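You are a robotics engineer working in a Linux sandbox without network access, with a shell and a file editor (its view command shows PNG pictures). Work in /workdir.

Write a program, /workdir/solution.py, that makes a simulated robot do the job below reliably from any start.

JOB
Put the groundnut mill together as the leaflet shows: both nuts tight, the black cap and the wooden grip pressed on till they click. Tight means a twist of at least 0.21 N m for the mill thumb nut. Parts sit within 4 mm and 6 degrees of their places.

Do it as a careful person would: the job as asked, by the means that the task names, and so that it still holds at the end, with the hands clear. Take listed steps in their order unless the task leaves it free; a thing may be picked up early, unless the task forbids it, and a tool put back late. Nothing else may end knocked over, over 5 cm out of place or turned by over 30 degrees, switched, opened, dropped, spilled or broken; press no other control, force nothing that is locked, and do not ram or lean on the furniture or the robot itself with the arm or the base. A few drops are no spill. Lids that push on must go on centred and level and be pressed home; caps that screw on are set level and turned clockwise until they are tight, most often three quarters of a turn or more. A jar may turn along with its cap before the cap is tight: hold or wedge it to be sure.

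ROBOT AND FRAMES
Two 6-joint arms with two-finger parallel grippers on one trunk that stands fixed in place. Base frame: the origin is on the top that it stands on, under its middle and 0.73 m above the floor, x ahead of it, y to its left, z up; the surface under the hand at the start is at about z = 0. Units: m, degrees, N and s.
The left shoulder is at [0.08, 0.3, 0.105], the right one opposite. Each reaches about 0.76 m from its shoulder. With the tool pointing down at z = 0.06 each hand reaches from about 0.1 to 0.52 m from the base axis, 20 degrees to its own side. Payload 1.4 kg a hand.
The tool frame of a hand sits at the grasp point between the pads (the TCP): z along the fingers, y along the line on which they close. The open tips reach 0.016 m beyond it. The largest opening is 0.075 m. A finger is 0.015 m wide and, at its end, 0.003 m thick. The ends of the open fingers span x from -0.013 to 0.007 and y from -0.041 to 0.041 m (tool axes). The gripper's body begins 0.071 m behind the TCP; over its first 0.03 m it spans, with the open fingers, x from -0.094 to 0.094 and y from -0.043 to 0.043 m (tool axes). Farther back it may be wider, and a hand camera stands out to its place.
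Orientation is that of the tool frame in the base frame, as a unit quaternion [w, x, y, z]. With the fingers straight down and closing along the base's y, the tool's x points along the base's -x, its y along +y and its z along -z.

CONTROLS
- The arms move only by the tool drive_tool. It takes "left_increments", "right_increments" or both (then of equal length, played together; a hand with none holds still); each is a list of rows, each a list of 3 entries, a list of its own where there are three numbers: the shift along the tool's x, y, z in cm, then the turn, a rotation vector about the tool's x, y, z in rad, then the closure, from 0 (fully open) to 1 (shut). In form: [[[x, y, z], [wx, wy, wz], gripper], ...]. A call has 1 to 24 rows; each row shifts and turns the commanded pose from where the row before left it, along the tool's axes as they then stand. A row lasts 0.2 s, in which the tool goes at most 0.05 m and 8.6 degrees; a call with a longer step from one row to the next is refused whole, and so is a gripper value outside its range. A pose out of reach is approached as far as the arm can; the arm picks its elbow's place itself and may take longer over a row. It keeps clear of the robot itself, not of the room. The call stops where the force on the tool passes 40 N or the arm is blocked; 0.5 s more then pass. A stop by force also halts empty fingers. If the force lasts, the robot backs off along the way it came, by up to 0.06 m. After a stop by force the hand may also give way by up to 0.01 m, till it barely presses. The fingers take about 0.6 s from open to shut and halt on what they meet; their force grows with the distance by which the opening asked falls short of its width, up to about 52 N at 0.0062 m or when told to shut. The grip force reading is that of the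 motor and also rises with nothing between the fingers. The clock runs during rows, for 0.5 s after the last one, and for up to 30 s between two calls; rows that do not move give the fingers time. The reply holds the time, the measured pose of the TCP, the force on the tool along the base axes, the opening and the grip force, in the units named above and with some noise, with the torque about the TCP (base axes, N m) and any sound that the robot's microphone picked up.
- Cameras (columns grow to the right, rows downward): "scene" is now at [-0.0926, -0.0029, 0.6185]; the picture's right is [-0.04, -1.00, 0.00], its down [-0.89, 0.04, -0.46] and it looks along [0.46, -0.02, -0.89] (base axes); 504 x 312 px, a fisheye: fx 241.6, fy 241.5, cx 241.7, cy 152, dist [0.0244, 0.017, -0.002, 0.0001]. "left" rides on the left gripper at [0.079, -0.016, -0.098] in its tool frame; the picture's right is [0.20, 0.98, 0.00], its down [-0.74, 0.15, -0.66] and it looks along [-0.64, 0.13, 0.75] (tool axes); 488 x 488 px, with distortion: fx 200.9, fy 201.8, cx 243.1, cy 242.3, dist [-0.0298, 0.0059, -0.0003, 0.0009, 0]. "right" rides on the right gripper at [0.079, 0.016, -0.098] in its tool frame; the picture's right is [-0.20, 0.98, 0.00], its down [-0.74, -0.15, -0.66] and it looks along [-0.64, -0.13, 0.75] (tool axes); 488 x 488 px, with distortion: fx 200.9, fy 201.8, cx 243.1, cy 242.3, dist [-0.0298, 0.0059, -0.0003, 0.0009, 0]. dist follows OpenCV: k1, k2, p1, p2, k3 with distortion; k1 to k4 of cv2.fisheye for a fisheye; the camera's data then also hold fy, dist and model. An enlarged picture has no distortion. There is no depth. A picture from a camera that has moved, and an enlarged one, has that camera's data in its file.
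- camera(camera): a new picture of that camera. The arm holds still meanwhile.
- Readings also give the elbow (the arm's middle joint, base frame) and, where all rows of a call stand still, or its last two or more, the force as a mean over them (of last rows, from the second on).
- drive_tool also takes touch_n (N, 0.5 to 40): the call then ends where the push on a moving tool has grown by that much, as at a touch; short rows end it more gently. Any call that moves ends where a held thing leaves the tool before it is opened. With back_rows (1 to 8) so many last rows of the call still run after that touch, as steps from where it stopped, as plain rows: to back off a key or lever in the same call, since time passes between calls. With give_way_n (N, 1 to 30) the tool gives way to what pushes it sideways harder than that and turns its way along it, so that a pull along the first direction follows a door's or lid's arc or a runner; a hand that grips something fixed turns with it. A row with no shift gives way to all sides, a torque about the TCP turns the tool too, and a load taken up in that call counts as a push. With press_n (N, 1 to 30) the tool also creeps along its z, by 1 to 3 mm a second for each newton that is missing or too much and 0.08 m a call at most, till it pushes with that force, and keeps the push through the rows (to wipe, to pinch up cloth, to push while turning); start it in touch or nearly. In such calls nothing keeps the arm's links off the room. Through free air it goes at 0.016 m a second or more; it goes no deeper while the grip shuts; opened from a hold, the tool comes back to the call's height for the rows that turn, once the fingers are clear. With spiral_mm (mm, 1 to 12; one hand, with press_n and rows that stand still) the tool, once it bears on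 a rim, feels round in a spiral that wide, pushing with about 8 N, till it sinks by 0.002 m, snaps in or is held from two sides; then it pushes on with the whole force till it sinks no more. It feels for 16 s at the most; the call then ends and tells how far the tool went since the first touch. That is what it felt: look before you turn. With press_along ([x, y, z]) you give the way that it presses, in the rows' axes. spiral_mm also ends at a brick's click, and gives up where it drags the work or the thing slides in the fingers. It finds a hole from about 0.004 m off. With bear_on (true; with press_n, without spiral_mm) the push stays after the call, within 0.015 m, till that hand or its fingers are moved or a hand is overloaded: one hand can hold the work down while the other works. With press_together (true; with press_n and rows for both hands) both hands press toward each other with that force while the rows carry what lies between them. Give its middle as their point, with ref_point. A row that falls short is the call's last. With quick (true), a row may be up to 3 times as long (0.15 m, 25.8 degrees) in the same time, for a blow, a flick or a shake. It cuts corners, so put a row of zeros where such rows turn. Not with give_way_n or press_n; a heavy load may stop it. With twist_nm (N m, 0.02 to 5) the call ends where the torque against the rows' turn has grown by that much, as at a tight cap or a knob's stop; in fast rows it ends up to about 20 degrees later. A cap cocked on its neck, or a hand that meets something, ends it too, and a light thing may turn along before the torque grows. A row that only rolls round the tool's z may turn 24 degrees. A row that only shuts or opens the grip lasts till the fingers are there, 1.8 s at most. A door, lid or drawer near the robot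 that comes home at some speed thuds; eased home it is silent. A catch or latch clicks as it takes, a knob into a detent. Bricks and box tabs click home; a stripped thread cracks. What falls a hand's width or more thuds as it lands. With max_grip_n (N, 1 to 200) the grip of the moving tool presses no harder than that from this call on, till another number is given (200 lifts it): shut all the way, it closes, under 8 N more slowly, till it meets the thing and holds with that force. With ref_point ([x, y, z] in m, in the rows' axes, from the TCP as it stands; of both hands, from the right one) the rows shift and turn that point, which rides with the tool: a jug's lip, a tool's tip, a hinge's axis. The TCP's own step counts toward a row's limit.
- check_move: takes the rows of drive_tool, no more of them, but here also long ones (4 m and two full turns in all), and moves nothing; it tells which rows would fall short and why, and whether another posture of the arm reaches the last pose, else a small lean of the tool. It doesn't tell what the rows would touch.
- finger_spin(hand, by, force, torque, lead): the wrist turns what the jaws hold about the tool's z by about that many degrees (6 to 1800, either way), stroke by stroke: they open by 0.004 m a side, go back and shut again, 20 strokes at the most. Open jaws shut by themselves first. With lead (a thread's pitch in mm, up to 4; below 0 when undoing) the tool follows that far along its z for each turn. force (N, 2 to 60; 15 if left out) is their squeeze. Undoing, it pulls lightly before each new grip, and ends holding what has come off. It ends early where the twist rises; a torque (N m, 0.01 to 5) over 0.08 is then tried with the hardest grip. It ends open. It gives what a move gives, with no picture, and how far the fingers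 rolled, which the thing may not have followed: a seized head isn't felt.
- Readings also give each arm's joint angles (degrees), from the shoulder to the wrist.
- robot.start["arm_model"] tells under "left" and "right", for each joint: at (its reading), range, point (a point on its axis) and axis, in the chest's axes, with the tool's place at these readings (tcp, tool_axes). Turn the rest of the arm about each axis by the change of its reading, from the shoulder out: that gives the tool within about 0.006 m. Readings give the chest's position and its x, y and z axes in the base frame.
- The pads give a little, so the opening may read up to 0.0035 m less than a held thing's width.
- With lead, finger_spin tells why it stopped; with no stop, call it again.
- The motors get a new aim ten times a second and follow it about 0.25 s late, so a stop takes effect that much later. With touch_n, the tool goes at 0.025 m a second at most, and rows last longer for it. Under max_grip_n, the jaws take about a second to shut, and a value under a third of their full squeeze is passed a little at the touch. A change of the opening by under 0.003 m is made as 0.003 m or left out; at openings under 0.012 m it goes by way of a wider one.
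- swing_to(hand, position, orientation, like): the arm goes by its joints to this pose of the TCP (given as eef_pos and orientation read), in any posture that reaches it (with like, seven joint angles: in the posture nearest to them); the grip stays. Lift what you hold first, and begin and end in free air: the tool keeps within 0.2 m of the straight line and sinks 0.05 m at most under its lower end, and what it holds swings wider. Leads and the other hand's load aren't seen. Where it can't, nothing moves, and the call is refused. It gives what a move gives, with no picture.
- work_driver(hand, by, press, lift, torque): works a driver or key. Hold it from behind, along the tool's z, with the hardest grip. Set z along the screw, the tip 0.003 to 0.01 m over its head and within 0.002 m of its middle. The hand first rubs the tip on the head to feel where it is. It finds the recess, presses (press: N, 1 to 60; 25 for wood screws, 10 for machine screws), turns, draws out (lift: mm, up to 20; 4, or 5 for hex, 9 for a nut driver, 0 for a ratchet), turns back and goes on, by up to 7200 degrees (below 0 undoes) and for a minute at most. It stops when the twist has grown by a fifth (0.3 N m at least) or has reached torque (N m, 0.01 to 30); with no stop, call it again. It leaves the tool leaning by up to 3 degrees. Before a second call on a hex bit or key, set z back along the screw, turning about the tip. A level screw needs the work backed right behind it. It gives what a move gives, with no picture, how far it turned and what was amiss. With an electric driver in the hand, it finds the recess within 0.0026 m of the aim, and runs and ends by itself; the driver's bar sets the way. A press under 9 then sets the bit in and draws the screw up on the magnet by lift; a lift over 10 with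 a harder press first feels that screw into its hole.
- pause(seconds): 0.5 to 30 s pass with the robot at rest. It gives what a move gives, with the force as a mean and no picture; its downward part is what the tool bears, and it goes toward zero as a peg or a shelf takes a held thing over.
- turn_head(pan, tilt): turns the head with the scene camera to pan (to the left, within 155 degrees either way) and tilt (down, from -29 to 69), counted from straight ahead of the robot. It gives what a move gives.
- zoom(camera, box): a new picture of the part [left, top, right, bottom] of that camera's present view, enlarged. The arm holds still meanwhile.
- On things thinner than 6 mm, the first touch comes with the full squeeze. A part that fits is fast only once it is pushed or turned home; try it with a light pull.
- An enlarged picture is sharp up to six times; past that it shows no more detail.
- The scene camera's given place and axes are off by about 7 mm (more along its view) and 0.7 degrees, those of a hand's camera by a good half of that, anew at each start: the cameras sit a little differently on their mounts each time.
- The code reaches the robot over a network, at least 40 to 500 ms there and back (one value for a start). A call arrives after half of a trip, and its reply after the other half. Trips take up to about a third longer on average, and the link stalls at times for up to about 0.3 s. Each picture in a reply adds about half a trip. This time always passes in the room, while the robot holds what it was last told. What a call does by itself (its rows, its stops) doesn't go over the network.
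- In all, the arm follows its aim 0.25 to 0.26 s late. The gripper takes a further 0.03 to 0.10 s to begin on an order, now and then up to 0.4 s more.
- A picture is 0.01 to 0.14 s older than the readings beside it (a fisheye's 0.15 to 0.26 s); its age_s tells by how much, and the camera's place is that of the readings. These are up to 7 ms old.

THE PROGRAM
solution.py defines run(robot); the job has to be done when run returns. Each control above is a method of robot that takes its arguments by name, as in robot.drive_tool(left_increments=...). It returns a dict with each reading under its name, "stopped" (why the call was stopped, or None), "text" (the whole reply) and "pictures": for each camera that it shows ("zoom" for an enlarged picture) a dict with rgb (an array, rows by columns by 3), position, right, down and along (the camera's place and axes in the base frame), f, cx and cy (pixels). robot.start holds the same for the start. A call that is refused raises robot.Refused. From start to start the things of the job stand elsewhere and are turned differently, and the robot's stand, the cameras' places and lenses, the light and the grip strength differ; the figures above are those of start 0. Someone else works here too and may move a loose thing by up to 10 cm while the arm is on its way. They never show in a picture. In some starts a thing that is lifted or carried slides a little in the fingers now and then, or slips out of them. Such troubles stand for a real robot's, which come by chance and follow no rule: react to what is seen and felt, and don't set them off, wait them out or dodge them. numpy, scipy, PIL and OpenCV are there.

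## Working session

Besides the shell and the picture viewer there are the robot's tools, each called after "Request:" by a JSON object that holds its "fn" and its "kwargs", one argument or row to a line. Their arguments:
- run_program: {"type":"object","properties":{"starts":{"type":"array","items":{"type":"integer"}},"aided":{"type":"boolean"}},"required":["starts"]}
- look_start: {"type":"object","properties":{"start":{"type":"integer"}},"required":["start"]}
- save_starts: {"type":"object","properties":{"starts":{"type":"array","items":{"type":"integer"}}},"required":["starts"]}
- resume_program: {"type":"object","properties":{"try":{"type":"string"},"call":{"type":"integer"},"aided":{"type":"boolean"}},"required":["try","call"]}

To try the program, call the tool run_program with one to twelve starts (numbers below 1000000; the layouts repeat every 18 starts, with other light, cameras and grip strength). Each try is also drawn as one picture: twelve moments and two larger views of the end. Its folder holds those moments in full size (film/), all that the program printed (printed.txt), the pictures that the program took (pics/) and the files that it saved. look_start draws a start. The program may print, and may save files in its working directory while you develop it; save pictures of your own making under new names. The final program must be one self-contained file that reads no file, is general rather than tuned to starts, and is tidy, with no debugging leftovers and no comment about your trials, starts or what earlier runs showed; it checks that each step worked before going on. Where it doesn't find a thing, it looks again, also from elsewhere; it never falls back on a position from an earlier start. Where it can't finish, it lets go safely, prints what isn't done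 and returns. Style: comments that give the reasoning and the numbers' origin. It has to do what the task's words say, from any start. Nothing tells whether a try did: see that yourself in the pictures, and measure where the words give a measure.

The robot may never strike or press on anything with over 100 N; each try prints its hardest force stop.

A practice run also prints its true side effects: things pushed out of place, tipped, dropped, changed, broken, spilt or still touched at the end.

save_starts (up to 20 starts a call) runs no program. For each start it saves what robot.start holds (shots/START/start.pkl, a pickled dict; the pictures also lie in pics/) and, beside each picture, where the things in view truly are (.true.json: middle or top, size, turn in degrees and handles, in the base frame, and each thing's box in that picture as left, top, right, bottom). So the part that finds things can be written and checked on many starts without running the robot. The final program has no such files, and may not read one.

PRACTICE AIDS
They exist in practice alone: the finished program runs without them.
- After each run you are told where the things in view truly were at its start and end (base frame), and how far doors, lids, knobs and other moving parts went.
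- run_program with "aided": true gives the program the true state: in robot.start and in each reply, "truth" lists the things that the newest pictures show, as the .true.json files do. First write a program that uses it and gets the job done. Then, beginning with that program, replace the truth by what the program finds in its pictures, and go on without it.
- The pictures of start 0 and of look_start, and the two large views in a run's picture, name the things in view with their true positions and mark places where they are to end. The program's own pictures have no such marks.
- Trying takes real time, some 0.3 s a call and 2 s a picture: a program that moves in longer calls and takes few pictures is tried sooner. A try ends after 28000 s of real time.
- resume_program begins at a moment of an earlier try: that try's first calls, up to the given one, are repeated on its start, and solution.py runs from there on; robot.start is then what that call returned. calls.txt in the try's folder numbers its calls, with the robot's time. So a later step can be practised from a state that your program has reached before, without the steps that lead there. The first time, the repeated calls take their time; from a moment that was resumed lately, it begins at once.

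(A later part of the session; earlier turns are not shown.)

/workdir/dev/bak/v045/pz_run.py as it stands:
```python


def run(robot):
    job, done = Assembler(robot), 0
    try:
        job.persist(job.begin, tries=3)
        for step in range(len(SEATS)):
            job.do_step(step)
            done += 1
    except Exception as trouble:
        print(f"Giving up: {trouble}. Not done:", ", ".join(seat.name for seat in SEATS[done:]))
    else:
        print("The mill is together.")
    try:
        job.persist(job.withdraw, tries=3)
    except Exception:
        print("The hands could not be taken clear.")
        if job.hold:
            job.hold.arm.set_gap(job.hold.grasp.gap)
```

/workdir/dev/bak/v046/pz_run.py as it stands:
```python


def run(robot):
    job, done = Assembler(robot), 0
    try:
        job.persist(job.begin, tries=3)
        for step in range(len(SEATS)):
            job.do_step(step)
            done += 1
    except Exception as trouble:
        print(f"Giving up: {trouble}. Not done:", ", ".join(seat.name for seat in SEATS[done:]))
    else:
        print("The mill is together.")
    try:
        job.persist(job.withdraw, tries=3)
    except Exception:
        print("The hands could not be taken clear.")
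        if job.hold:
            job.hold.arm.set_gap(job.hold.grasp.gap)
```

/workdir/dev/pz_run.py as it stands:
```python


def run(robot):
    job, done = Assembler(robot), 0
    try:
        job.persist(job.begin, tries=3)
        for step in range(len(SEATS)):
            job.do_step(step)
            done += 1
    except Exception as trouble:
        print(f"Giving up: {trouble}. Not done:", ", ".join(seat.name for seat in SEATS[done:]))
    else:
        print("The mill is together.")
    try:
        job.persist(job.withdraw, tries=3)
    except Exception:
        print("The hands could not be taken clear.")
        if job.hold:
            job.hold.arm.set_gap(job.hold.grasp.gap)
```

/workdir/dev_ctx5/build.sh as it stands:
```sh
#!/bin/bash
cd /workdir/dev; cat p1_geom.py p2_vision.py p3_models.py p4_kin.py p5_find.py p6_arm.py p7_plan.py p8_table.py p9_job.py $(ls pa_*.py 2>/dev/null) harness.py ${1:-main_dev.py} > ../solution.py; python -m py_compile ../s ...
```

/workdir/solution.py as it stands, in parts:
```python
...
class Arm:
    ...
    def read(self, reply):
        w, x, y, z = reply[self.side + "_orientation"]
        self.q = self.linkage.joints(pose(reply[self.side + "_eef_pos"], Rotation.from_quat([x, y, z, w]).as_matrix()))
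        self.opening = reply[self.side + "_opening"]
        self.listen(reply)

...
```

```bash
cd /workdir/dev && cat build.sh && ./build.sh && wc -l ../solution.py && python -c "import ast;ast.parse(open('../solution.py').read())" && ls; ls ../runs | tail -20
```

```text
#!/bin/bash
cd /workdir/dev
if [ "$1" = final ]; then cat p[1-9]_*.py p[a-b]_*.py pz_run.py > ../solution.py
else cat p[1-9]_*.py p[a-b]_*.py pz_run.py harness.py ${1:-main_dev.py} > ../solution.py; fi
python -m py_compile ../solution.py
2824 ../solution.py
bak
build.sh
chain.py
dbg.py
e1.py
e10.py
e11.py
e12.py
e13.py
e14.py
e15.py
e2.py
e3.py
e4.py
e5.py
e6.py
e7.py
e8.py
e9.py
ed.py
err.pkl
exp2.py
exp3.py
expA.py
expB.py
expC.py
explib.py
harness.py
kin0.py
layouts.pkl
layouts_old.pkl
lg
log005.pkl
log006.pkl
main_dev.py
main_drop.py
main_probe.py
main_x.py
models0.py
mont.py
off.py
p1_geom.py
p2_vision.py
p3_models.py
p4_kin.py
p5_find.py
p6_arm.py
p7_plan.py
p8_table.py
p9_plan.py
pa_handle.py
pb_job.py
pf.py
pfit.py
pic
plan17.py
plan_top.py
probe1.pkl
pz_run.py
s1.py
s10.py
s11.py
s12.py
s2.py
s3.py
s4.py
s5.py
s6.py
s7.py
s8.py
s9.py
slips
stats.py
t1.py
t10.py
t11.py
t12.py
t13.py
t2.py
t20.py
t21.py
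t22.py
t23.py
t24.py
t25.py
t3.py
t30.py
t31.py
t32.py
t33.py
t34.py
t35.py
t36.py
t4.py
t40.py
t41.py
t42.py
t43.py
t44.py
t5.py
t50.py
t51.py
t52.py
t53.py
t54.py
t55.py
t56.py
t57.py
t58.py
t59.py
t6.py
t60.py
t61.py
t62.py
t63.py
t7.py
t70.py
t71.py
t72.py
t73.py
t74.py
t75.py
t76.py
t77.py
t78.py
t79.py
t8.py
t80.py
t81.py
t82.py
t83.py
t84.py
t85.py
t86.py
t87.py
t88.py
t89.py
t9.py
t90.py
t91.py
t92.py
t93.py
t94.py
t95.py
t96.py
t97.py
vw.py
046_start67
046_start68
046_start69
046_start70
046_start71
047_start58
048_start58
049_start3
050_start58
050_start61
050_start72
050_start73
050_start74
050_start75
050_start78
050_start80
050_start82
050_start83
050_start84
050_start86
```

```bash
cd /workdir/dev && wc -l p*.py && cat pa_handle.py
```

```text
   276 p1_geom.py
   184 p2_vision.py
    93 p3_models.py
    85 p4_kin.py
   136 p5_find.py
   214 p6_arm.py
   254 p7_plan.py
   463 p8_table.py
   225 p9_plan.py
   336 pa_handle.py
   401 pb_job.py
     8 pf.py
    45 pfit.py
    77 plan17.py
    23 plan_top.py
    19 pz_run.py
  2839 total


# ----------------------------------------------------------------------------
# Taking a part up, and putting it on its peg or on the table.
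# ----------------------------------------------------------------------------
class Fitter(Planner):
    def take_hold(self, part, move):
        """Brings the hand to a part in stages, each aimed by a picture, and closes it."""
        arm, grasp = move.arm, move.grasp
        self.bring_out(arm, part)
        part.T = move.source
        way = approach(part.name, grasp, part.T)
        self.travel(arm, shifted(part.T @ grasp.start, 1.3 * way), grasp.gap)
        self.sight(arm, part, rough=True)
        arm.settle(shifted(part.T @ grasp.start, 0.75 * way), within=2 * MM)
        self.sight(arm, part)
        if part.is_low:
            self.feel_table(arm, part.T @ grasp.start)
        stopped = arm.line(shifted(part.T @ grasp.start, 2 * MM * UP), touch_n=25)
        if stopped:
            raise Trouble(f"the fingers did not get to the {part.name}: {stopped}")
        self.sight(arm, part)
        arm.settle(part.T @ grasp.start, within=1 * MM)
        # Closing centres it and sets it square to the pads.
        T = inverse(arm.tool) @ part.T @ grasp.start @ inverse(grasp.tool)
        T[1, 3] -= carry(T, grasp.point)[1]
        if part.name != "hopper":
            T = turned_about(T, swing(T[:3, 2], T[:3, 2] * [1, 0, 1]), carry(T, grasp.point))
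        hold = Hold(arm, part, grasp, T)
        arm.set_gap(0)
        for _ in range(3):
            if arm.opening > grasp.width + 1 * MM:  # it has jammed askew; each new bite turns it further
                arm.set_gap(arm.opening + 5 * MM)
                arm.set_gap(0)
        if hold.empty:
            self.forget(part)
            raise Trouble(f"the fingers closed to {arm.opening / MM:.0f} mm on the {part.name}")
        self.hold = hold

    def feel_table(self, arm, goal):
        """A small part on its side shows its distance badly, so the fingertips go on down
        beside it until they meet the table. By then the arm has bent by some 2 mm."""
        def lowest(tool):
            return (hand_centres(tool[None], arm.opening)[0, :, 2] - HAND[:, 3]).min()
        if not arm.line(shifted(goal, -(lowest(goal) + 0.02) * UP), 0.025, touch_n=10) or lowest(arm.tool) > 0.014:
            raise Trouble("the fingertips do not find the table")
        arm.is_at(shifted(arm.tool, -(lowest(arm.tool) + 2 * MM) * UP))

    def take(self, part, move):
        with self.noting_mishap(move.arm, move.source @ move.grasp.start):
            self.take_hold(part, move)
        short = LIFT
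        for _ in range(3):  # it is lifted on by as much as it has slid down in the fingers
            stopped = move.arm.withdraw(short * UP)
            self.see_hold()
            if stopped:
                raise Trouble(f"the {part.name} could not be lifted: {stopped}")
            short = move.source[2, 3] + LIFT - self.hold.pose[2, 3]
            if short < 0.012 or part.name != "spindle":
                return

    def sight(self, arm, part, rough=False):
        """Corrects the arm's readings, and the part's turn, by how the hand's camera sees
        the part. The spindle is too slim for that; its holder serves instead."""
        mark = self.named("holder")[0] if part.name == "spindle" and part.T[2, 2] > 0.9 else part
        if part in self.fitted:  # the mill tells the hand's tilt far better than one small part
            self.get_bearings(arm)
        kind, reach = mark.kind, 0.032 if rough else 0.008  # in a new posture a hand is up to 25 mm off
        view = arm.look(around(np.vstack([carry(p.T, p.kind.corners) for p in (mark, part)]), reach))
        lean = 1.0 if kind.size > 0.025 else 0.5 if rough else 0.2  # a small part shows too little of its tilt
        rise = 0.1 if part.is_low else 0.4
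        spread, guess, found = (reach * np.array([0.4, 0.4, rise]), np.array([lean, lean, 4]) * DEG), arm.tool, []
        # From the head, the two ends of a part on its side look much alike.
        yaws = (-10, 10) * bool(kind.period or mark.T[2, 2] < 0.9) + (180,) * bool(mark.T[2, 2] < 0.9 and not part.doubted)
        for lean_by, yaw in [(0, 0), (-3, 0), (3, 0)] + [(0, yaw) for yaw in yaws]:
            arm.is_at(turned_about(guess, lean_by * DEG * guess[:3, 1], mark.middle))
            view.eye = arm.tool @ arm.mount
            T, support = locate(view, kind.solids, turned_about(mark.T, yaw * DEG * UP, mark.middle),
                                self.scene(mark) + [arm.hand()], spread, reach, wide=rough)
            found.append((support - 0.05 * bool(found), T, arm.tool))
            if support > 0.55:
                break
        support, T, tool = max(found, key=lambda f: f[0])
        if support < (0.35 if rough else 0.3):
            arm.is_at(guess)
            self.forget(*{mark, part})
            raise Trouble(f"the {mark.name} is not where it was")
        # The part rests level, so a tilt in the picture is the hand's.
        tilt, middle = swing(T[:3, :3] @ mark.T[2, :3], UP), carry(T, kind.middle)
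        arm.is_at(shifted(turned_about(tool, tilt, middle), mark.middle - middle))
        arm.learn(6 * MM, 4 * DEG)
        turned = turn_of(T @ inverse(mark.T))[2] * bool(yaws)
        mark.T = turned_about(mark.T, turned * UP, mark.middle)
        if abs(turned) > 90 * DEG:
            part.doubted = True
            raise Mistaken(f"the {part.name} lies the other way round")
        view.eye = arm.tool @ arm.mount
        if mark is not part:
            self.see_lean([view], part, [arm.hand()])
        elif part in self.loose and not part.doubted and (support < 0.6 or any(p.kind is kind for p in self.lost)):
            self.reconsider(view, part, self.scene(part) + [arm.hand()], support)

    def reconsider(self, view, part, others, support):
        """Tries the other ways in which a part might lie."""
        kind, colours, part.doubted = part.kind, Colours(view), True
        starts = [T for rest in rests_of(part.name)[part.name == "spindle":]
                  for _, T in search(view, colours, kind, rest, part.middle - 0.015, part.middle + 0.015, others)[:1]]
        spread = np.array([4, 4, 0.7]) * MM, np.array([0.5, 0.5, 5]) * DEG
        T, better = max((locate(view, kind.solids, T, others, spread, 6 * MM) for T in starts),
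                        key=lambda f: f[1], default=(part.T, 0))
        turned = min(length(turn_of(alias @ inverse(part.T))) for alias in alike(kind, T))
        if better > max(support + 0.08, 0.44) and turned > 8 * DEG:
            part.T = on_table(part.name, T)
            raise Mistaken(f"the {part.name} lies otherwise than it seemed")

    def see_lean(self, views, spindle, others, upright_at=None):
        """Measures how the spindle leans in its bore, in the mill by up to 3 degrees.
        Its hexagon, whose turn is not known, is left out."""
        others, mouth = others + self.scene(spindle) + [(spindle.kind.solids[2:], spindle.T)], np.array([0, 0, 0.015])
        starts = [spindle.T]
        if upright_at is not None:
            starts += [turned_about(upright_at, np.multiply(by, DEG), carry(upright_at, mouth))
                       for by in ((1.7, 0, 0), (-1.7, 0, 0), (0, 1.7, 0), (0, -1.7, 0))]
        spread = 0.3 * MM, [(0.8 + 0.7 * (len(views) > 1)) * DEG] * 2 + [1e-3]
        spindle.T = max((fit(views, spindle.kind.solids[:2], start, others, spread, upright_at, 3 * MM, mouth)
                         for start in starts), key=lambda f: f[1])[0]

    def see_hold(self, views=None):
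        """Measures how the part sits in the fingers."""
        hold = self.hold
        arm, kind = hold.arm, hold.part.kind
        if hold.empty:
            raise Trouble(f"the {kind.name} has slipped out of the fingers")
        views = [copy.copy(view) for view in views or [arm.look(around(carry(hold.pose, kind.corners), 6 * MM))]]
        for view in views:  # all this goes on in the tool's axes
            view.eye = inverse(arm.tool) @ view.eye
        others = [(solids, inverse(arm.tool) @ T) for solids, T in [arm.hand()] + self.scene()]
        if kind.name == "spindle":
            self.see_slide(views, others)
        T, pivot = hold.T, hold.grasp.point
        spread = (np.array([1.5, 0.7, 1.5]) * MM, np.array([2, 3, 2]) * DEG)
        seen, support = fit(views, kind.solids, T, others, spread, hold.gripped, 2.5 * MM, pivot)
        if support < 0.45:  # it has slid between the pads or, unless its peg holds it upright, turned on them
            turns = [(0, a, 0) for a in (0, -6, 6, -12, 12, -20, 20, -30, 30)]
            turns += [a * T[:3, :3] @ unit(np.cross(pivot, UP)) for a in (-16, -8, 8, 16) if kind.name == "hopper"]
            starts = sorted((slide_to_edges(views[0], kind.solids, turned_about(T, np.multiply(by, DEG), hold.point(pivot)),
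                                            others, 0.012) for by in turns[:1 if hold.threaded else None]),
                            key=lambda start: -start[1])
            spread = (np.array([8, 1, 8]) * MM, spread[1] if hold.threaded else np.array([5, 20, 5]) * DEG)
            best = support + 0.08
            for start, _ in starts[:3]:
                other, match = fit(views, kind.solids, start, others, spread, T, 3 * MM, pivot)
                # Its weight and its peg shift it up or down; a fit that has gone far sideways has gone astray.
                aside = length((arm.tool[:3, :3] @ (carry(other, pivot) - carry(T, pivot)))[:2])
                worth = match - 0.02 * max(aside / MM - 4, 0)
                if worth > best:
                    seen, support, best = other, match, worth
        if not kind.period:  # a round part's spin does not show
            seen = pose(seen[:3, 3], turn(swing(T[:3, 2], seen[:3, 2])) @ T[:3, :3])
        hold.T, slid = seen, inverse(hold.gripped) @ seen
        if support > 0.45 and (length(carry(slid, pivot) - pivot) > 2.5 * MM or length(turn_of(slid)) > 5 * DEG):
            hold.gripped = seen

    def see_slide(self, views, others):
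        """The spindle's flanks look the same however far it has slid, so its edges are counted
        for each slide. The true one stands out by 10 points or more, a chance one by 2."""
        hold = self.hold
        slides = [pose((0, 0, -by * MM)) for by in (0, *range(-12, 60, 2))]
        counts = [sum(np.sum(edge_strengths(view, hold.part.kind.solids, hold.T @ slide, others) - 0.3) for view in views)
                  for slide in slides]
        slide = slides[np.argmax(counts)]
        if max(counts) > counts[0] + 6:
            hold.T, hold.gripped = hold.T @ slide, hold.gripped @ slide
            hold.grasp = copy.copy(hold.grasp)
            hold.grasp.point = carry(inverse(slide), hold.grasp.point)

    def put_down(self, target):
        """Sets the held part on the table. If it has swung far round in the fingers,
        the hand comes down as it took it, and the table swings it back."""
        hold, arm = self.hold, self.hold.arm
        self.travel(arm, shifted(self.setting_down(target), 0.035 * UP))
        self.see_hold()
        arm.settle(shifted(self.setting_down(target), 0.02 * UP), within=3 * MM)
        arm.line(shifted(target @ self.hold.as_on_table().tool, -3 * MM * UP), 0.025, touch_n=20)
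        arm.set_gap(hold.grasp.gap)
        hold.part.T, hold.part.reach, self.hold = settled(hold.part.name, target), 1.0, None
        hold.part.staged += 1
        arm.withdraw(approach(hold.part.name, hold.grasp, target))

    def set_aside(self, *wished):
        """Sets the held part down at the first of some poses that the hand can bring it to, or else on any free spot."""
        hold = self.hold
        space, grasps = self.space(hold.arm), [hold.as_on_table()]
        for T in list(wished) + self.free_spots(hold.part, wished[-1]):
            (merit,), (target,) = self.pick_merits(space, hold.arm, hold.part.name, T, grasps)
            if merit > -0.1:
                return self.put_down(target)
        raise Trouble(f"there is nowhere to put the {hold.part.name} down")

    def setting_down(self, target):
        """The tool's pose as the held part first touches the table on its way to a target."""
        tool = target @ self.hold.as_on_table().tool
        return shifted(tool, -carry(tool @ self.hold.T, self.hold.part.kind.skin)[:, 2].min() * UP)

    # ---- putting on

    def see_peg(self, views, seat):
        """How far the top of the peg that takes a part is from where it should be. Seen in
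        the same pictures as the part, it makes up for what the bearings are off as well."""
        others = [self.hold.arm.hand()] + self.load()
        if seat.name == "nut":
            stud = STAND[6 if seat.place[0, 3] > 0 else 4]
            others += [([s for s in STAND if s is not stud], self.stand)] + self.scene()[1:]
            return (fit(views, [stud], self.stand, others, (np.array([1.5, 1.5, 0.7]) * MM, 1e-3))[0] - self.stand)[:3, 3]
        if seat.name == "grip":  # a level hand sees the crank's turn badly, so that is kept as it was seen from above
            crank, pin = self.fitted[CRANK], [PIN * MM, 0, 0.041]
            T = max((fit(views, crank.kind.solids, turned_about(crank.T, a * DEG * UP, crank.T[:3, 3]),
                         self.scene(crank) + others, (2 * MM, np.array([1, 1, 0.6]) * DEG), crank.T, pivot=np.zeros(3))
                     for a in (0, -3, 3)), key=lambda f: f[1])[0]
            return carry(T, pin) - carry(self.stand @ SEATS[CRANK].place, pin)
        spindle = self.fitted[SPINDLE]
        self.see_lean(views, spindle, others, upright(self.stand[:3, 3] + SEATS[SPINDLE].height * UP, yaw_of(spindle.T)))
        return carry(spindle.T, [0, 0, 0.187]) - self.stand[:3, 3] - TIP * MM * UP

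    def observe(self, seat=None):
        """Tells where the held part is over the stand, or over the peg of a seat. Returns its pose."""
        arm = self.hold.arm
        views = [self.get_bearings(arm)]
        if seat or self.hold.part.name == "spindle":  # its tip hangs far below the pads
            views.append(self.second_eye(arm))
        self.see_hold(views)
        if seat:
            arm.is_at(shifted(arm.tool, -self.see_peg(views, seat)))
        return self.hold.pose

    def line_up(self, goal, mouths, peg):
        """Brings the held part to a pose, by eye, above all its points `mouths`.
        The arm scatters by most of a millimetre from one move to the next."""
        hold = self.hold
        for attempt in range(6):
            T = self.observe(peg)
            miss = np.linalg.norm((carry(goal, mouths) - carry(T, mouths)) * [1, 1, 0.5], axis=1).max()
            if miss < (1.3 + 0.2 * attempt + 0.2 * (len(mouths) - 1)) * MM and angle_between(T[:3, 2], UP) < 1.5 * DEG:
                return
            hold.arm.settle(hold.tool_for(goal), hold.point(mouths.mean(0)))

    def pass_gate(self, goal, mouths, peg):
        """Starts the held part on a peg; `goal` is its pose as the two just meet. A nudge too
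        short to build up a harmful force tries the way, and a picture tells whether it has sunk."""
        arm = self.hold.arm
        for x, y in ((0, 0), (0, 0), (1, 0), (-1, 0), (0, 1), (0, -1)):
            self.line_up(shifted(goal, np.array([2.5 * x, 2.5 * y, 3]) * MM), mouths, peg)
            point, down = self.hold.point(mouths.mean(0)), 0
            for depth in (11 * MM, 4 * MM):
                arm.nudge(point, -depth * UP, 3)
                down, sunk = down + depth, goal[2, 3] - self.observe(peg)[2, 3]
                if sunk > 3.5 * MM:
                    self.hold.threaded = True
                    return
                if sunk < 1 * MM:
                    break
            arm.nudge(point, down * UP, 2)
        raise Trouble(f"the {self.hold.part.name} does not go on")

    def start_on(self, move):
        """Takes the held part to the mill and through its gates."""
        hold, arm, seat = self.hold, move.arm, move.seat
        self.bring_out(arm)
        self.travel(arm, hold.tool_for(move.at(seat.top + 15 * MM, move.twist)))
        for height, mouths in seat.gates:
            twist = move.twist if height == seat.top else 0.0
            if self.observe()[2, 3] - height > 0.025:
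                arm.line(hold.tool_for(move.at(height + 6 * MM, twist)), touch_n=15)
            else:
                arm.settle(hold.tool_for(move.at(height + 4 * MM, twist)), hold.point(mouths.mean(0)))
            self.pass_gate(move.at(height, twist), mouths, seat if len(mouths) == 1 and height > 0.1 else None)

    def lower(self, goal, tries=4):
        """Lowers the held part along its peg. Returns whether it has got to the goal.
        Where it binds, it is lifted a little and straightened first."""
        hold = self.hold
        for attempt in range(tries):
            if attempt:
                hold.arm.line(hold.tool_for(shifted(goal, (short + 2 * MM) * UP)))
                self.observe()
            hold.arm.line(hold.tool_for(goal), 0.025, touch_n=12 + 4 * attempt)
            short = self.observe()[2, 3] - goal[2, 3]
            if short < 3.5 * MM:
                return True
        return False

    def let_go(self, move):
        """Opens the hand and lifts it clear of the mill."""
        arm, seat, grasp, part = move.arm, move.seat, self.hold.grasp, self.hold.part
        roomy = self.space(arm).clearance(arm, arm.q[None], grasp.gap)[0] > 5 * MM
        arm.set_gap(grasp.gap if roomy else grasp.width + 10 * MM)
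        part.fall = max(self.hold.pose[2, 3], seat.release) - seat.height
        part.T, self.hold = move.at(seat.height), None
        if part in self.loose:
            self.loose.remove(part)
            self.fitted.append(part)
        arm.withdraw(UP * max(seat.top + 0.012 - seat.height - part.fall, 0.02))

    def rise_of(self, arm, part, highest):
        """Measures how far above its seat a part has come to rest, up to `highest`. Returns None if it is
        not there: a part that is has a support of 0.35 or more, and the bare mill gives about 0.2."""
        self.vantage(arm, 0.02)
        view = self.get_bearings(arm, also=[(part.kind.solids, shifted(part.T, highest * UP))])
        others = self.scene(part) + [arm.hand()]
        for _ in range(2):
            fits = [fit([view], part.kind.solids, shifted(part.T, rise * UP), others, ([2 * MM, 2 * MM, 4 * MM], 1 * DEG),
                        reach=3 * MM, pivot=np.zeros(3)) for rise in np.arange(0, highest + 0.006, 0.006)]
            # A part that was felt to go down has to show clearly that it has not.
            T, support = max(fits, key=lambda f: f[1] + 0.1 * (f is fits[0]))
            if support > 0.29:
                return T[2, 3] - part.T[2, 3]
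            view = self.second_eye(arm)
        return None

    def back_off(self):
        """Takes each hand into free air: straight up, or if it is empty and that is better, backwards."""
        for arm in (arm for arm in self.arms if not is_parked(arm) and self.stand is not None):
            load, space, paths = self.load_points(arm), self.space(arm), []
            if load is None and arm.gap == 0:
                arm.set_gap(arm.opening + 12 * MM)
            for way in [UP] + [-arm.tool[:3, 2]] * (load is None):
                path = arm.joints([shifted(arm.tool, far * way) for far in np.arange(0, 0.2, 0.01)])
                path = path[:max(np.argmin(np.r_[arm.linkage.slack(path), -1] > 0), 1)]
                room = space.clearance(arm, path, arm.opening, load)
                count = np.argmax(room > 0.012) + 1 if room.max() > 0.012 else len(path)
                paths.append((np.minimum(room[:count] - 0.004, 0).sum() + min(room.max(), 0.012), path[1:count]))
            path = max(paths, key=lambda p: p[0])[1]
            if len(path):
                arm.follow(path)
        if self.hold:
            self.hold.threaded = False
```

```bash
cd /workdir/dev && cat pb_job.py pz_run.py
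```

```text
# ----------------------------------------------------------------------------
# The job: the leaflet's steps, with the nuts, the crank, the cap and the grip.
# ----------------------------------------------------------------------------
PITCH = 1.25 * MM  # of the M8 studs
SWIVEL = 7 * DEG  # a row's turn
ON_PIN = pose((PIN * MM, 0, 15.3 * MM))  # where the grip rests on the crank until it is pressed


class Assembler(Fitter):
    def begin(self):
        """Folds the arms away, sets the hands' cameras right and surveys the table."""
        for arm in self.arms:
            self.travel(arm, pose([0.33, arm.tool[1, 3], 0.3], hand_axes(0, 50 * DEG)))
            self.park(arm)
            arm.find_mount()
        self.robot.turn_head(pan=8, tilt=54)
        self.head = View(self.robot.camera(camera="scene")["pictures"]["scene"])
        self.survey()
        self.centre_frame()

    def persist(self, action, *details, tries=6):
        """Tries an action until it works."""
        for attempt in range(tries):
            try:
                if attempt:
                    self.recover()
                return action(*details)
            except Exception as trouble:  # a refused call or a fit gone astray is met in the same way
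                print("Mishap:", trouble)
                if attempt == tries - 1:
                    raise

    def recover(self):
        """Gets the hands free after a mishap. A part that has slipped out
        on its peg has slid down it; any other will have to be looked for."""
        if self.hold and self.hold.empty and self.hold.threaded:
            self.let_go(self.move)
        elif self.hold and self.hold.empty:
            self.hold.part.T = self.hold.pose
            self.forget(self.hold.part)
            self.hold = None
        self.back_off()
        if self.blind > 1:  # the stand may have been moved
            self.blind = 0
            self.survey()

    def withdraw(self):
        """Leaves the hands empty and clear of the mill."""
        self.recover()
        if self.hold:
            self.set_aside(self.move.source)
        for arm in self.arms:
            self.park(arm)

    def do_step(self, step):
        seat, self.daring = SEATS[step], 0.0
        self.persist(self.fetch_early)
        self.persist(self.put_on, step, tries=14)
        if seat.name == "spindle" and any(self.missing(later.name) for later in SEATS[step + 1:]):
            self.persist(self.survey)  # in its holder it may have hidden something
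        if seat.name == "nut":
            self.persist(self.tighten, self.fitted[step], tries=3)
        if seat.name == "collar":
            self.persist(self.see_hexagon, tries=3)
        if step >= CAP:
            self.persist(self.secure, step, tries=5)

    def fetch_early(self):
        if self.hold:
            self.resume_move()
        for part, self.move in iter(self.early_move, None):
            self.failures = 0
            self.take(part, self.move)
            self.resume_move()

    def put_on(self, step):
        self.bring(step)
        self.check_seated(step)

    def bring(self, step):
        """Brings a part to its seat, by way of the table if no one grasp serves at both ends."""
        name = SEATS[step].name
        while len(self.fitted) == step:
            if self.hold:
                self.resume_move()
                continue
            if name == "grip":
                self.turn_crank(4 * DEG)
            if not self.named(name):
                self.survey()
            if not self.named(name):
                self.look_around(name)
            part = self.named(name)[0]
            self.move, self.failures = self.choose_move(part, step), 0
            self.take(part, self.move)

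    def resume_move(self):
        """Ends the move of the held part, planned anew from how it now sits in the fingers.
        If it cannot get to its seat so, or that keeps failing, it is set down to be taken anew."""
        hold, move, self.failures = self.hold, self.move, self.failures + 1
        if not move.seat:
            return self.set_aside(*[move.target, move.source][self.failures > 2:])
        (merit,), (move.target,), (move.twist,) = self.seat_merits(
            self.space(hold.arm), hold.arm, move.seat, [hold.grasp.as_held(hold.T)])
        if hold.part.name != "spindle" and (merit < -0.1 or self.failures > 2):
            return self.set_aside(move.source)
        if self.failures > 5:  # a last resort for the spindle, which will topple
            self.set_aside(move.source)
            return self.forget(hold.part)
        with self.noting_mishap(hold.arm, hold.tool_for(move.at(move.seat.top + 12 * MM, move.twist))):
            self.start_on(move)
            self.send_home(move)

    def send_home(self, move):
        seat = move.seat
        if seat.name == "crank":
            self.engage(move)
        elif not self.lower(move.at(seat.release)):
            raise Trouble(f"the {seat.name} binds on its way down")
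        if seat.name == "cap":
            self.press()
        self.let_go(move)

    def check_seated(self, step):
        part, seat = self.fitted[step], SEATS[step]
        arm = self.arm_out()
        if step == GRIP:  # it may have turned the crank
            self.vantage(arm, 0.02)
            self.see_handle(arm)
        rise = self.rise_of(arm, part, part.fall + 0.006)
        if rise is None:
            self.forget(self.fitted.pop())
            raise Trouble(f"the {seat.name} is not on the mill")
        if rise > (11 if seat.name == "nut" else 4) * MM:  # a nut rests 7.5 mm up, where its thread begins
            self.reseat(step, rise)
            raise Trouble(f"the {seat.name} had stuck {rise / MM:.0f} mm above its place")

    def arm_out(self):
        """The arm that is out; one is brought out if both are parked."""
        arm = min(self.arms, key=is_parked)
        if is_parked(arm) or arm.at_mill is None:
            self.bring_out(arm)
        return arm

    def reseat(self, step, rise=0.0):
        """Takes hold of a part that is on its peg but not home, and sends it home."""
        part, seat = self.fitted[step], SEATS[step]
        home, part.T = part.T, shifted(part.T, rise * UP)
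        move = self.best_pick(part, 0)
        move.seat = seat
        try:
            if move.merit < ENOUGH:
                raise Trouble(f"no hand gets at the {seat.name} on the mill")
            self.take_hold(part, move)
            self.hold.threaded = True
            self.observe()
            self.send_home(move)
        finally:
            if self.hold:
                self.let_go(move)
            part.T = home

    # ---- the nuts

    def widest_swivel(self, nut):
        """The arm and the tool poses, a row apart and clockwise, with which the nut
        can be turned farthest in one stroke. No arm can point straight down this high
        up, so the tilted hand swivels round the stud, where finger_spin would roll it."""
        best = None, []
        for arm in self.arms:
            space = self.space(arm, [nut])
            ahead = np.arctan2(*(nut.T[:2, 3] - arm.linkage.base[:2])[::-1])
            spun = np.array([upright(nut.T[:3, 3], ahead + a) for a in np.arange(17, -18, -1) * SWIVEL])
            for tilt in (30, 24, 18, 12):
                tools = spun @ Grasp((0, 0, 13), 0, tilt, 29.2, depth=10).tool  # the tips pass 4 mm over the bridge
                able = space.merit(arm, lifted(tools, [0, 8 * MM, 35 * MM]), 0.044).min(1) > 0.15
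                runs = np.split(np.arange(len(tools)), np.flatnonzero(np.diff(able)) + 1)
                run = max((run for run in runs if able[run[0]]), key=len, default=[])[:19]
                if len(run) > len(best[1]):
                    best = arm, tools[run]
        if len(best[1]) < 8:
            raise Trouble("no arm has room to turn the nut")
        return best

    def tighten(self, nut):
        """Screws a nut down, stroke by stroke, and then twists it tight."""
        arm, tools = self.widest_swivel(nut)
        self.bring_out(arm)
        rise, at, gap = self.rise_of(arm, nut, 8 * MM) or 0.0, len(tools) // 2, 0.044
        self.travel(arm, shifted(tools[at], (rise + 0.03) * UP), gap)
        for above in (0.012, 0.0):
            self.get_bearings(arm)
            arm.settle(shifted(tools[at], (rise + above) * UP))
        self.get_bearings(arm)
        sag, firm, turned = arm.sag, 0, 0.0
        while firm < 3:
            if turned > 2 * np.pi * 10:  # six turns take it down
                raise Trouble("the nut does not get tight")
            path = lifted(tools, [rise])[:, 0]
            arm.through([*lifted(path[at:0:-1], [2 * MM])[:, 0], path[0]], gap=gap, sag=sag)
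            arm.settle(path[0], within=1.5 * MM)
            sag = arm.sag
            if firm:
                # The arm overruns a stop and then pulls the nut back, so the last twists are slow.
                path = [turned_about(path[0], -a * UP, nut.T[:3, 3]) for a in np.arange(0, 45, 2) * DEG]
            stopped = arm.through(path[1:], gap=0, twist_nm=0.45 if firm else 0.25)
            if arm.opening < 0.024:
                raise Trouble("the fingers have missed the nut")
            angle = -turn_of(arm.tool @ inverse(tools[0]))[2]
            at, turned = int(np.clip(round(angle / SWIVEL), 0, len(tools) - 1)), turned + max(angle, SWIVEL)
            rise = max(rise - PITCH * angle / (2 * np.pi), 0)
            # It is tight when two slow twists running are stopped, the second almost at once.
            firm = 0 if not stopped else firm + 1 if firm < 2 or angle < 12 * DEG else firm
        arm.set_gap(gap)
        arm.withdraw(0.04 * UP)
        if (self.rise_of(arm, nut, 8 * MM) or 0.0) > 3 * MM:
            raise Trouble("the nut is hard to turn before it is down")

    # ---- the crank

    def see_hexagon(self):
        """Measures how the spindle's hexagon is turned."""
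        arm, spindle = self.arm_out(), self.fitted[SPINDLE]
        view = arm.look(around(carry(spindle.T, [[0, 0, 0.175]]), 0.016))
        others = self.scene(spindle) + [arm.hand()]
        fits = [fit([view], spindle.kind.solids[1:], upright(spindle.T[:3, 3], yaw), others,
                    (1.5 * MM, np.array([0.2, 0.2, 4]) * DEG), reach=1.5 * MM) for yaw in np.arange(0, 60, 5) * DEG]
        spindle.T = upright(spindle.T[:3, 3], yaw_of(max(fits, key=lambda f: f[1])[0]))

    def engage(self, move):
        """Lowers the crank over the hexagon, feeling for it to either side if it does not go at once."""
        hold, arm = self.hold, move.arm
        for twist in np.array([0, 8, -8, 16, -16, 24, -24]) * DEG:
            if twist:
                arm.line(hold.tool_for(move.at(TIP * MM - 7 * MM, twist)))
                self.observe()
            if self.lower(move.at(move.seat.release, twist), tries=1):
                move.target = upright(move.target[:3, 3], yaw_of(hold.pose))
                return
            arm.nudge(hold.point(), 6 * MM * UP)
        raise Trouble("the crank does not go over the hexagon")

    @property
    def astray(self):
        """How far the crank is turned from its place. Where its pin is tells that best."""
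        pin = carry(inverse(self.stand) @ self.fitted[CRANK].T, [PIN * MM, 0, 0.035])
        return np.arctan2(-pin[1], -pin[0])

    def see_handle(self, arm):
        """Measures how the crank, with its grip if that is on, is turned and droops. Returns its pose."""
        crank, grips = self.fitted[CRANK], self.fitted[GRIP:]
        handle = crank.kind.solids + [Placed(grip.kind.solids, ON_PIN) for grip in grips]
        self.get_bearings(arm)
        for turns in ((0, -6, 6), range(-180, 180, 8)):
            starts = [crank.T] + [self.stand @ upright((0, 0, 0), self.astray + a * DEG) @ DROOPING for a in turns]
            view = arm.look(around(np.vstack([carry(T, hull_of(handle[2:])) for T in starts]), 0.012))
            T, support = max((locate(view, handle, start, self.scene(crank, *grips) + [arm.hand()],
                                     (2 * MM, np.array([1, 1, 3]) * DEG), 6 * MM, np.zeros(3))
                              for start in starts), key=lambda f: f[1])
            if support > 0.38:
                crank.T = T
                for grip in grips:
                    grip.T = T @ ON_PIN
                return T
        raise Trouble("the crank does not show")

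    def best_fork(self, height, width):
        """The arm and the tool poses that lead the crank's end farthest towards its place, with the
        fingers at `height` on either side of it. They need not turn with it within 50 degrees."""
        crank, best = self.fitted[CRANK], (0, None, None)
        # It trails the fingers by its play, so they go that much farther.
        yaws = yaw_of(crank.T) - np.linspace(0, self.astray + np.sign(self.astray) * 1.2 / PIN,
                                             int(abs(self.astray) / (4 * DEG)) + 2)
        ends = [carry(turned_about(crank.T, (yaw - yaws[0]) * UP, crank.T[:3, 3]), [PIN * MM, 0, height * MM]) for yaw in yaws]
        for arm in self.arms:
            space = self.space(arm, [crank] + self.fitted[GRIP:])
            for heading, tilt in np.ndindex(24, 5):
                fork = Grasp((0, 0, 0), 15 * heading, 22 + 8 * tilt, width, floor=-12)
                tools, square = np.array([shifted(fork.tool, end) for end in ends]), np.abs(np.cos(yaws - 15 * heading * DEG))
                merits = np.where(square > 0.64, space.merit(arm, lifted(tools, [0, 0.03]), fork.gap).min(1), 0)
                merits[0] = self.wary(arm, tools[0], merits[0])
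                count = np.argmin(np.r_[merits, 0] > ENOUGH)
                if count > 1:
                    worth = count - fork.cost + 0.1 * (not is_parked(arm)) + 0.4 * (
                        merits[:count].min() + square[count - 1] + self.stand_in_view(arm, tools[0]))
                    best = max(best, (worth, arm, tools[:count]), key=lambda b: b[0])
        if best[1] is None:
            raise Trouble("no hand gets at the crank's end")
        return best[1:]

    def turn_crank(self, within):
        """Turns the crank to its place. Its pin, or the grip's bulge, rides loosely between
        the fingers: squeezed, it would make the crank a lever that prises off the cap."""
        height, width = (57, 28.8) if self.fitted[GRIP:] else (32, 8)
        for attempt in range(7):
            arm = self.arm_out()
            self.vantage(arm, 0.02)
            self.see_handle(arm)
            if abs(self.astray) < within + 0.3 * DEG * attempt:
                return
            arm, tools = self.best_fork(height, width)
            with self.noting_mishap(arm, tools[0]):
                self.bring_out(arm)
                self.travel(arm, shifted(tools[0], 0.035 * UP), (width + 22) * MM)
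                for above in (0.018, 0.0, 0.0):
                    self.get_bearings(arm)
                    arm.settle(shifted(tools[0], above * UP))
            stopped = arm.through(tools[:-1], gap=(width + 2.5) * MM, touch_n=20)
            for _ in range(3):  # the wrist overshoots by some millimetres, so the last of the way goes in nudges
                stopped = stopped or arm.nudge(np.zeros(3), 0.75 * (tools[-1] - arm.tool)[:3, 3], 2)
            hub = self.fitted[CRANK].T[:3, 3]
            turned = swing(*((T[:3, 3] - hub) * [1, 1, 0] for T in (tools[0], arm.tool)))
            for part in [self.fitted[CRANK]] + self.fitted[GRIP:]:
                part.T = turned_about(part.T, turned, hub)
            arm.set_gap((width + 22) * MM)
            arm.withdraw(0.035 * UP)
        raise Trouble("the crank does not stay in its place")

    # ---- the cap and the grip

    @property
    def cap_is_home(self):
        """It snaps as it goes on, and pops if it comes off."""
        return [sound for sound in self.sounds if sound in ("snap", "pop")][-1:] == ["snap"]

    def secure(self, step):
        """Sees to it that the cap has clicked, and in the last step that the grip has too."""
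        if step == GRIP and "grip" not in self.sounds:
            self.squeeze()
        for _ in range(3):
            if step == GRIP:
                self.turn_crank(1.3 * DEG)  # 2 mm at the grip
            if self.cap_is_home:
                return
            self.reseat(CAP)
        raise Trouble("the cap does not click")

    def press(self):
        """Presses the held cap down until it snaps home, and takes the force off again.
        The arm stops itself at 40 N; a steeper rise carries it a little past that."""
        arm, point, relaxed = self.hold.arm, self.hold.point(), self.hold.arm.aim
        for pace in (1, 2, 3):
            for _ in range(15 // pace):
                if arm.nudge(point, -2 * MM * pace * UP, 2, force=3.5 * pace) or self.cap_is_home:
                    break
            arm.send(np.linspace(arm.aim, relaxed, 5))
            if self.cap_is_home:
                return
            self.observe()

    def best_clamp(self):
        """The arm, and the tool's pose on the crank, with one open finger under the crank's end and the
        other over the grip. Coming along the crank is best: a chance touch then does not turn it."""
        crank = self.fitted[CRANK]
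        clamps = [Grasp((PIN, 0, 35.6), 180 + h, 90, 71, depth=10, slant=s, cost=abs(h) / 100)
                  for h in range(-80, 81, 10) for s in (-90, 90)]
        tools = np.array([[crank.T @ c.tool @ pose((0, 0, -back)) for back in (0.008, 0.03, 0.06)] for c in clamps])
        merits = np.array([self.space(arm, [crank, self.fitted[GRIP]]).merit(arm, tools, WIDEST).min(1)
                           for arm in self.arms])
        if merits.max() < ENOUGH:
            raise Trouble("no hand gets round the crank and its grip")
        merits = np.where(merits >= ENOUGH, np.minimum(merits, 0.4) - [c.cost for c in clamps], -np.inf)
        arm, clamp = np.unravel_index(np.argmax(merits), merits.shape)
        return self.arms[arm], clamps[clamp].tool

    def squeeze(self):
        """Presses the grip home between the jaws. Pushing down on it instead would make
        the crank a lever that prises off the cap. The two just fit into the open jaws."""
        self.turn_crank(10 * DEG)
        arm, clamp = self.best_clamp()
        tips = np.array([3, 0, 16]) * MM
        self.bring_out(arm)
        self.travel(arm, self.fitted[CRANK].T @ clamp @ pose((0, 0, -0.06)), WIDEST)
        for back in (0.04, 0.028):
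            arm.settle(self.see_handle(arm) @ clamp @ pose((0, 0, -back)), tips)
        for _ in range(12):
            miss, forward = carry(self.see_handle(arm) @ clamp, tips) - carry(arm.tool, tips), arm.tool[:3, 2]
            ahead = miss @ forward
            if length(miss) < 2.5 * MM:
                break
            # With under 2 mm to spare above and below, the jaws go on only while they are at the right height.
            going = min(ahead, 10 * MM) if abs(miss @ arm.tool[:3, 1]) < 1.2 * MM or ahead < 12 * MM else 0
            arm.nudge(tips, miss + (going - ahead) * forward, 2)
        else:
            raise Trouble("the jaws do not get round the crank and its grip")
        arm.nudge(tips, 2 * MM * UP)  # the crank has play upwards, but none downwards
        heard = len(self.sounds)
        for _ in range(3):
            if "snap" not in self.sounds[heard:]:
                arm.set_gap(WIDEST)
                arm.set_gap(0)
        # The first snap was the cap's. The last is the grip's, even if it came as that was put on.
        for later in [i for i, sound in enumerate(self.sounds) if sound == "snap"][1:][-1:]:
            self.sounds[later] = "grip"
        arm.set_gap(WIDEST)
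        arm.nudge(tips, -1.5 * MM * UP)
        arm.nudge(tips, -0.045 * arm.tool[:3, 2], 6)
        if "grip" not in self.sounds:
            raise Trouble("the grip does not click")


def run(robot):
    job, done = Assembler(robot), 0
    try:
        job.persist(job.begin, tries=3)
        for step in range(len(SEATS)):
            job.do_step(step)
            done += 1
    except Exception as trouble:
        print(f"Giving up: {trouble}. Not done:", ", ".join(seat.name for seat in SEATS[done:]))
    else:
        print("The mill is together.")
    try:
        job.persist(job.withdraw, tries=3)
    except Exception:
        print("The hands could not be taken clear.")
        if job.hold:
            job.hold.arm.set_gap(job.hold.grasp.gap)
```

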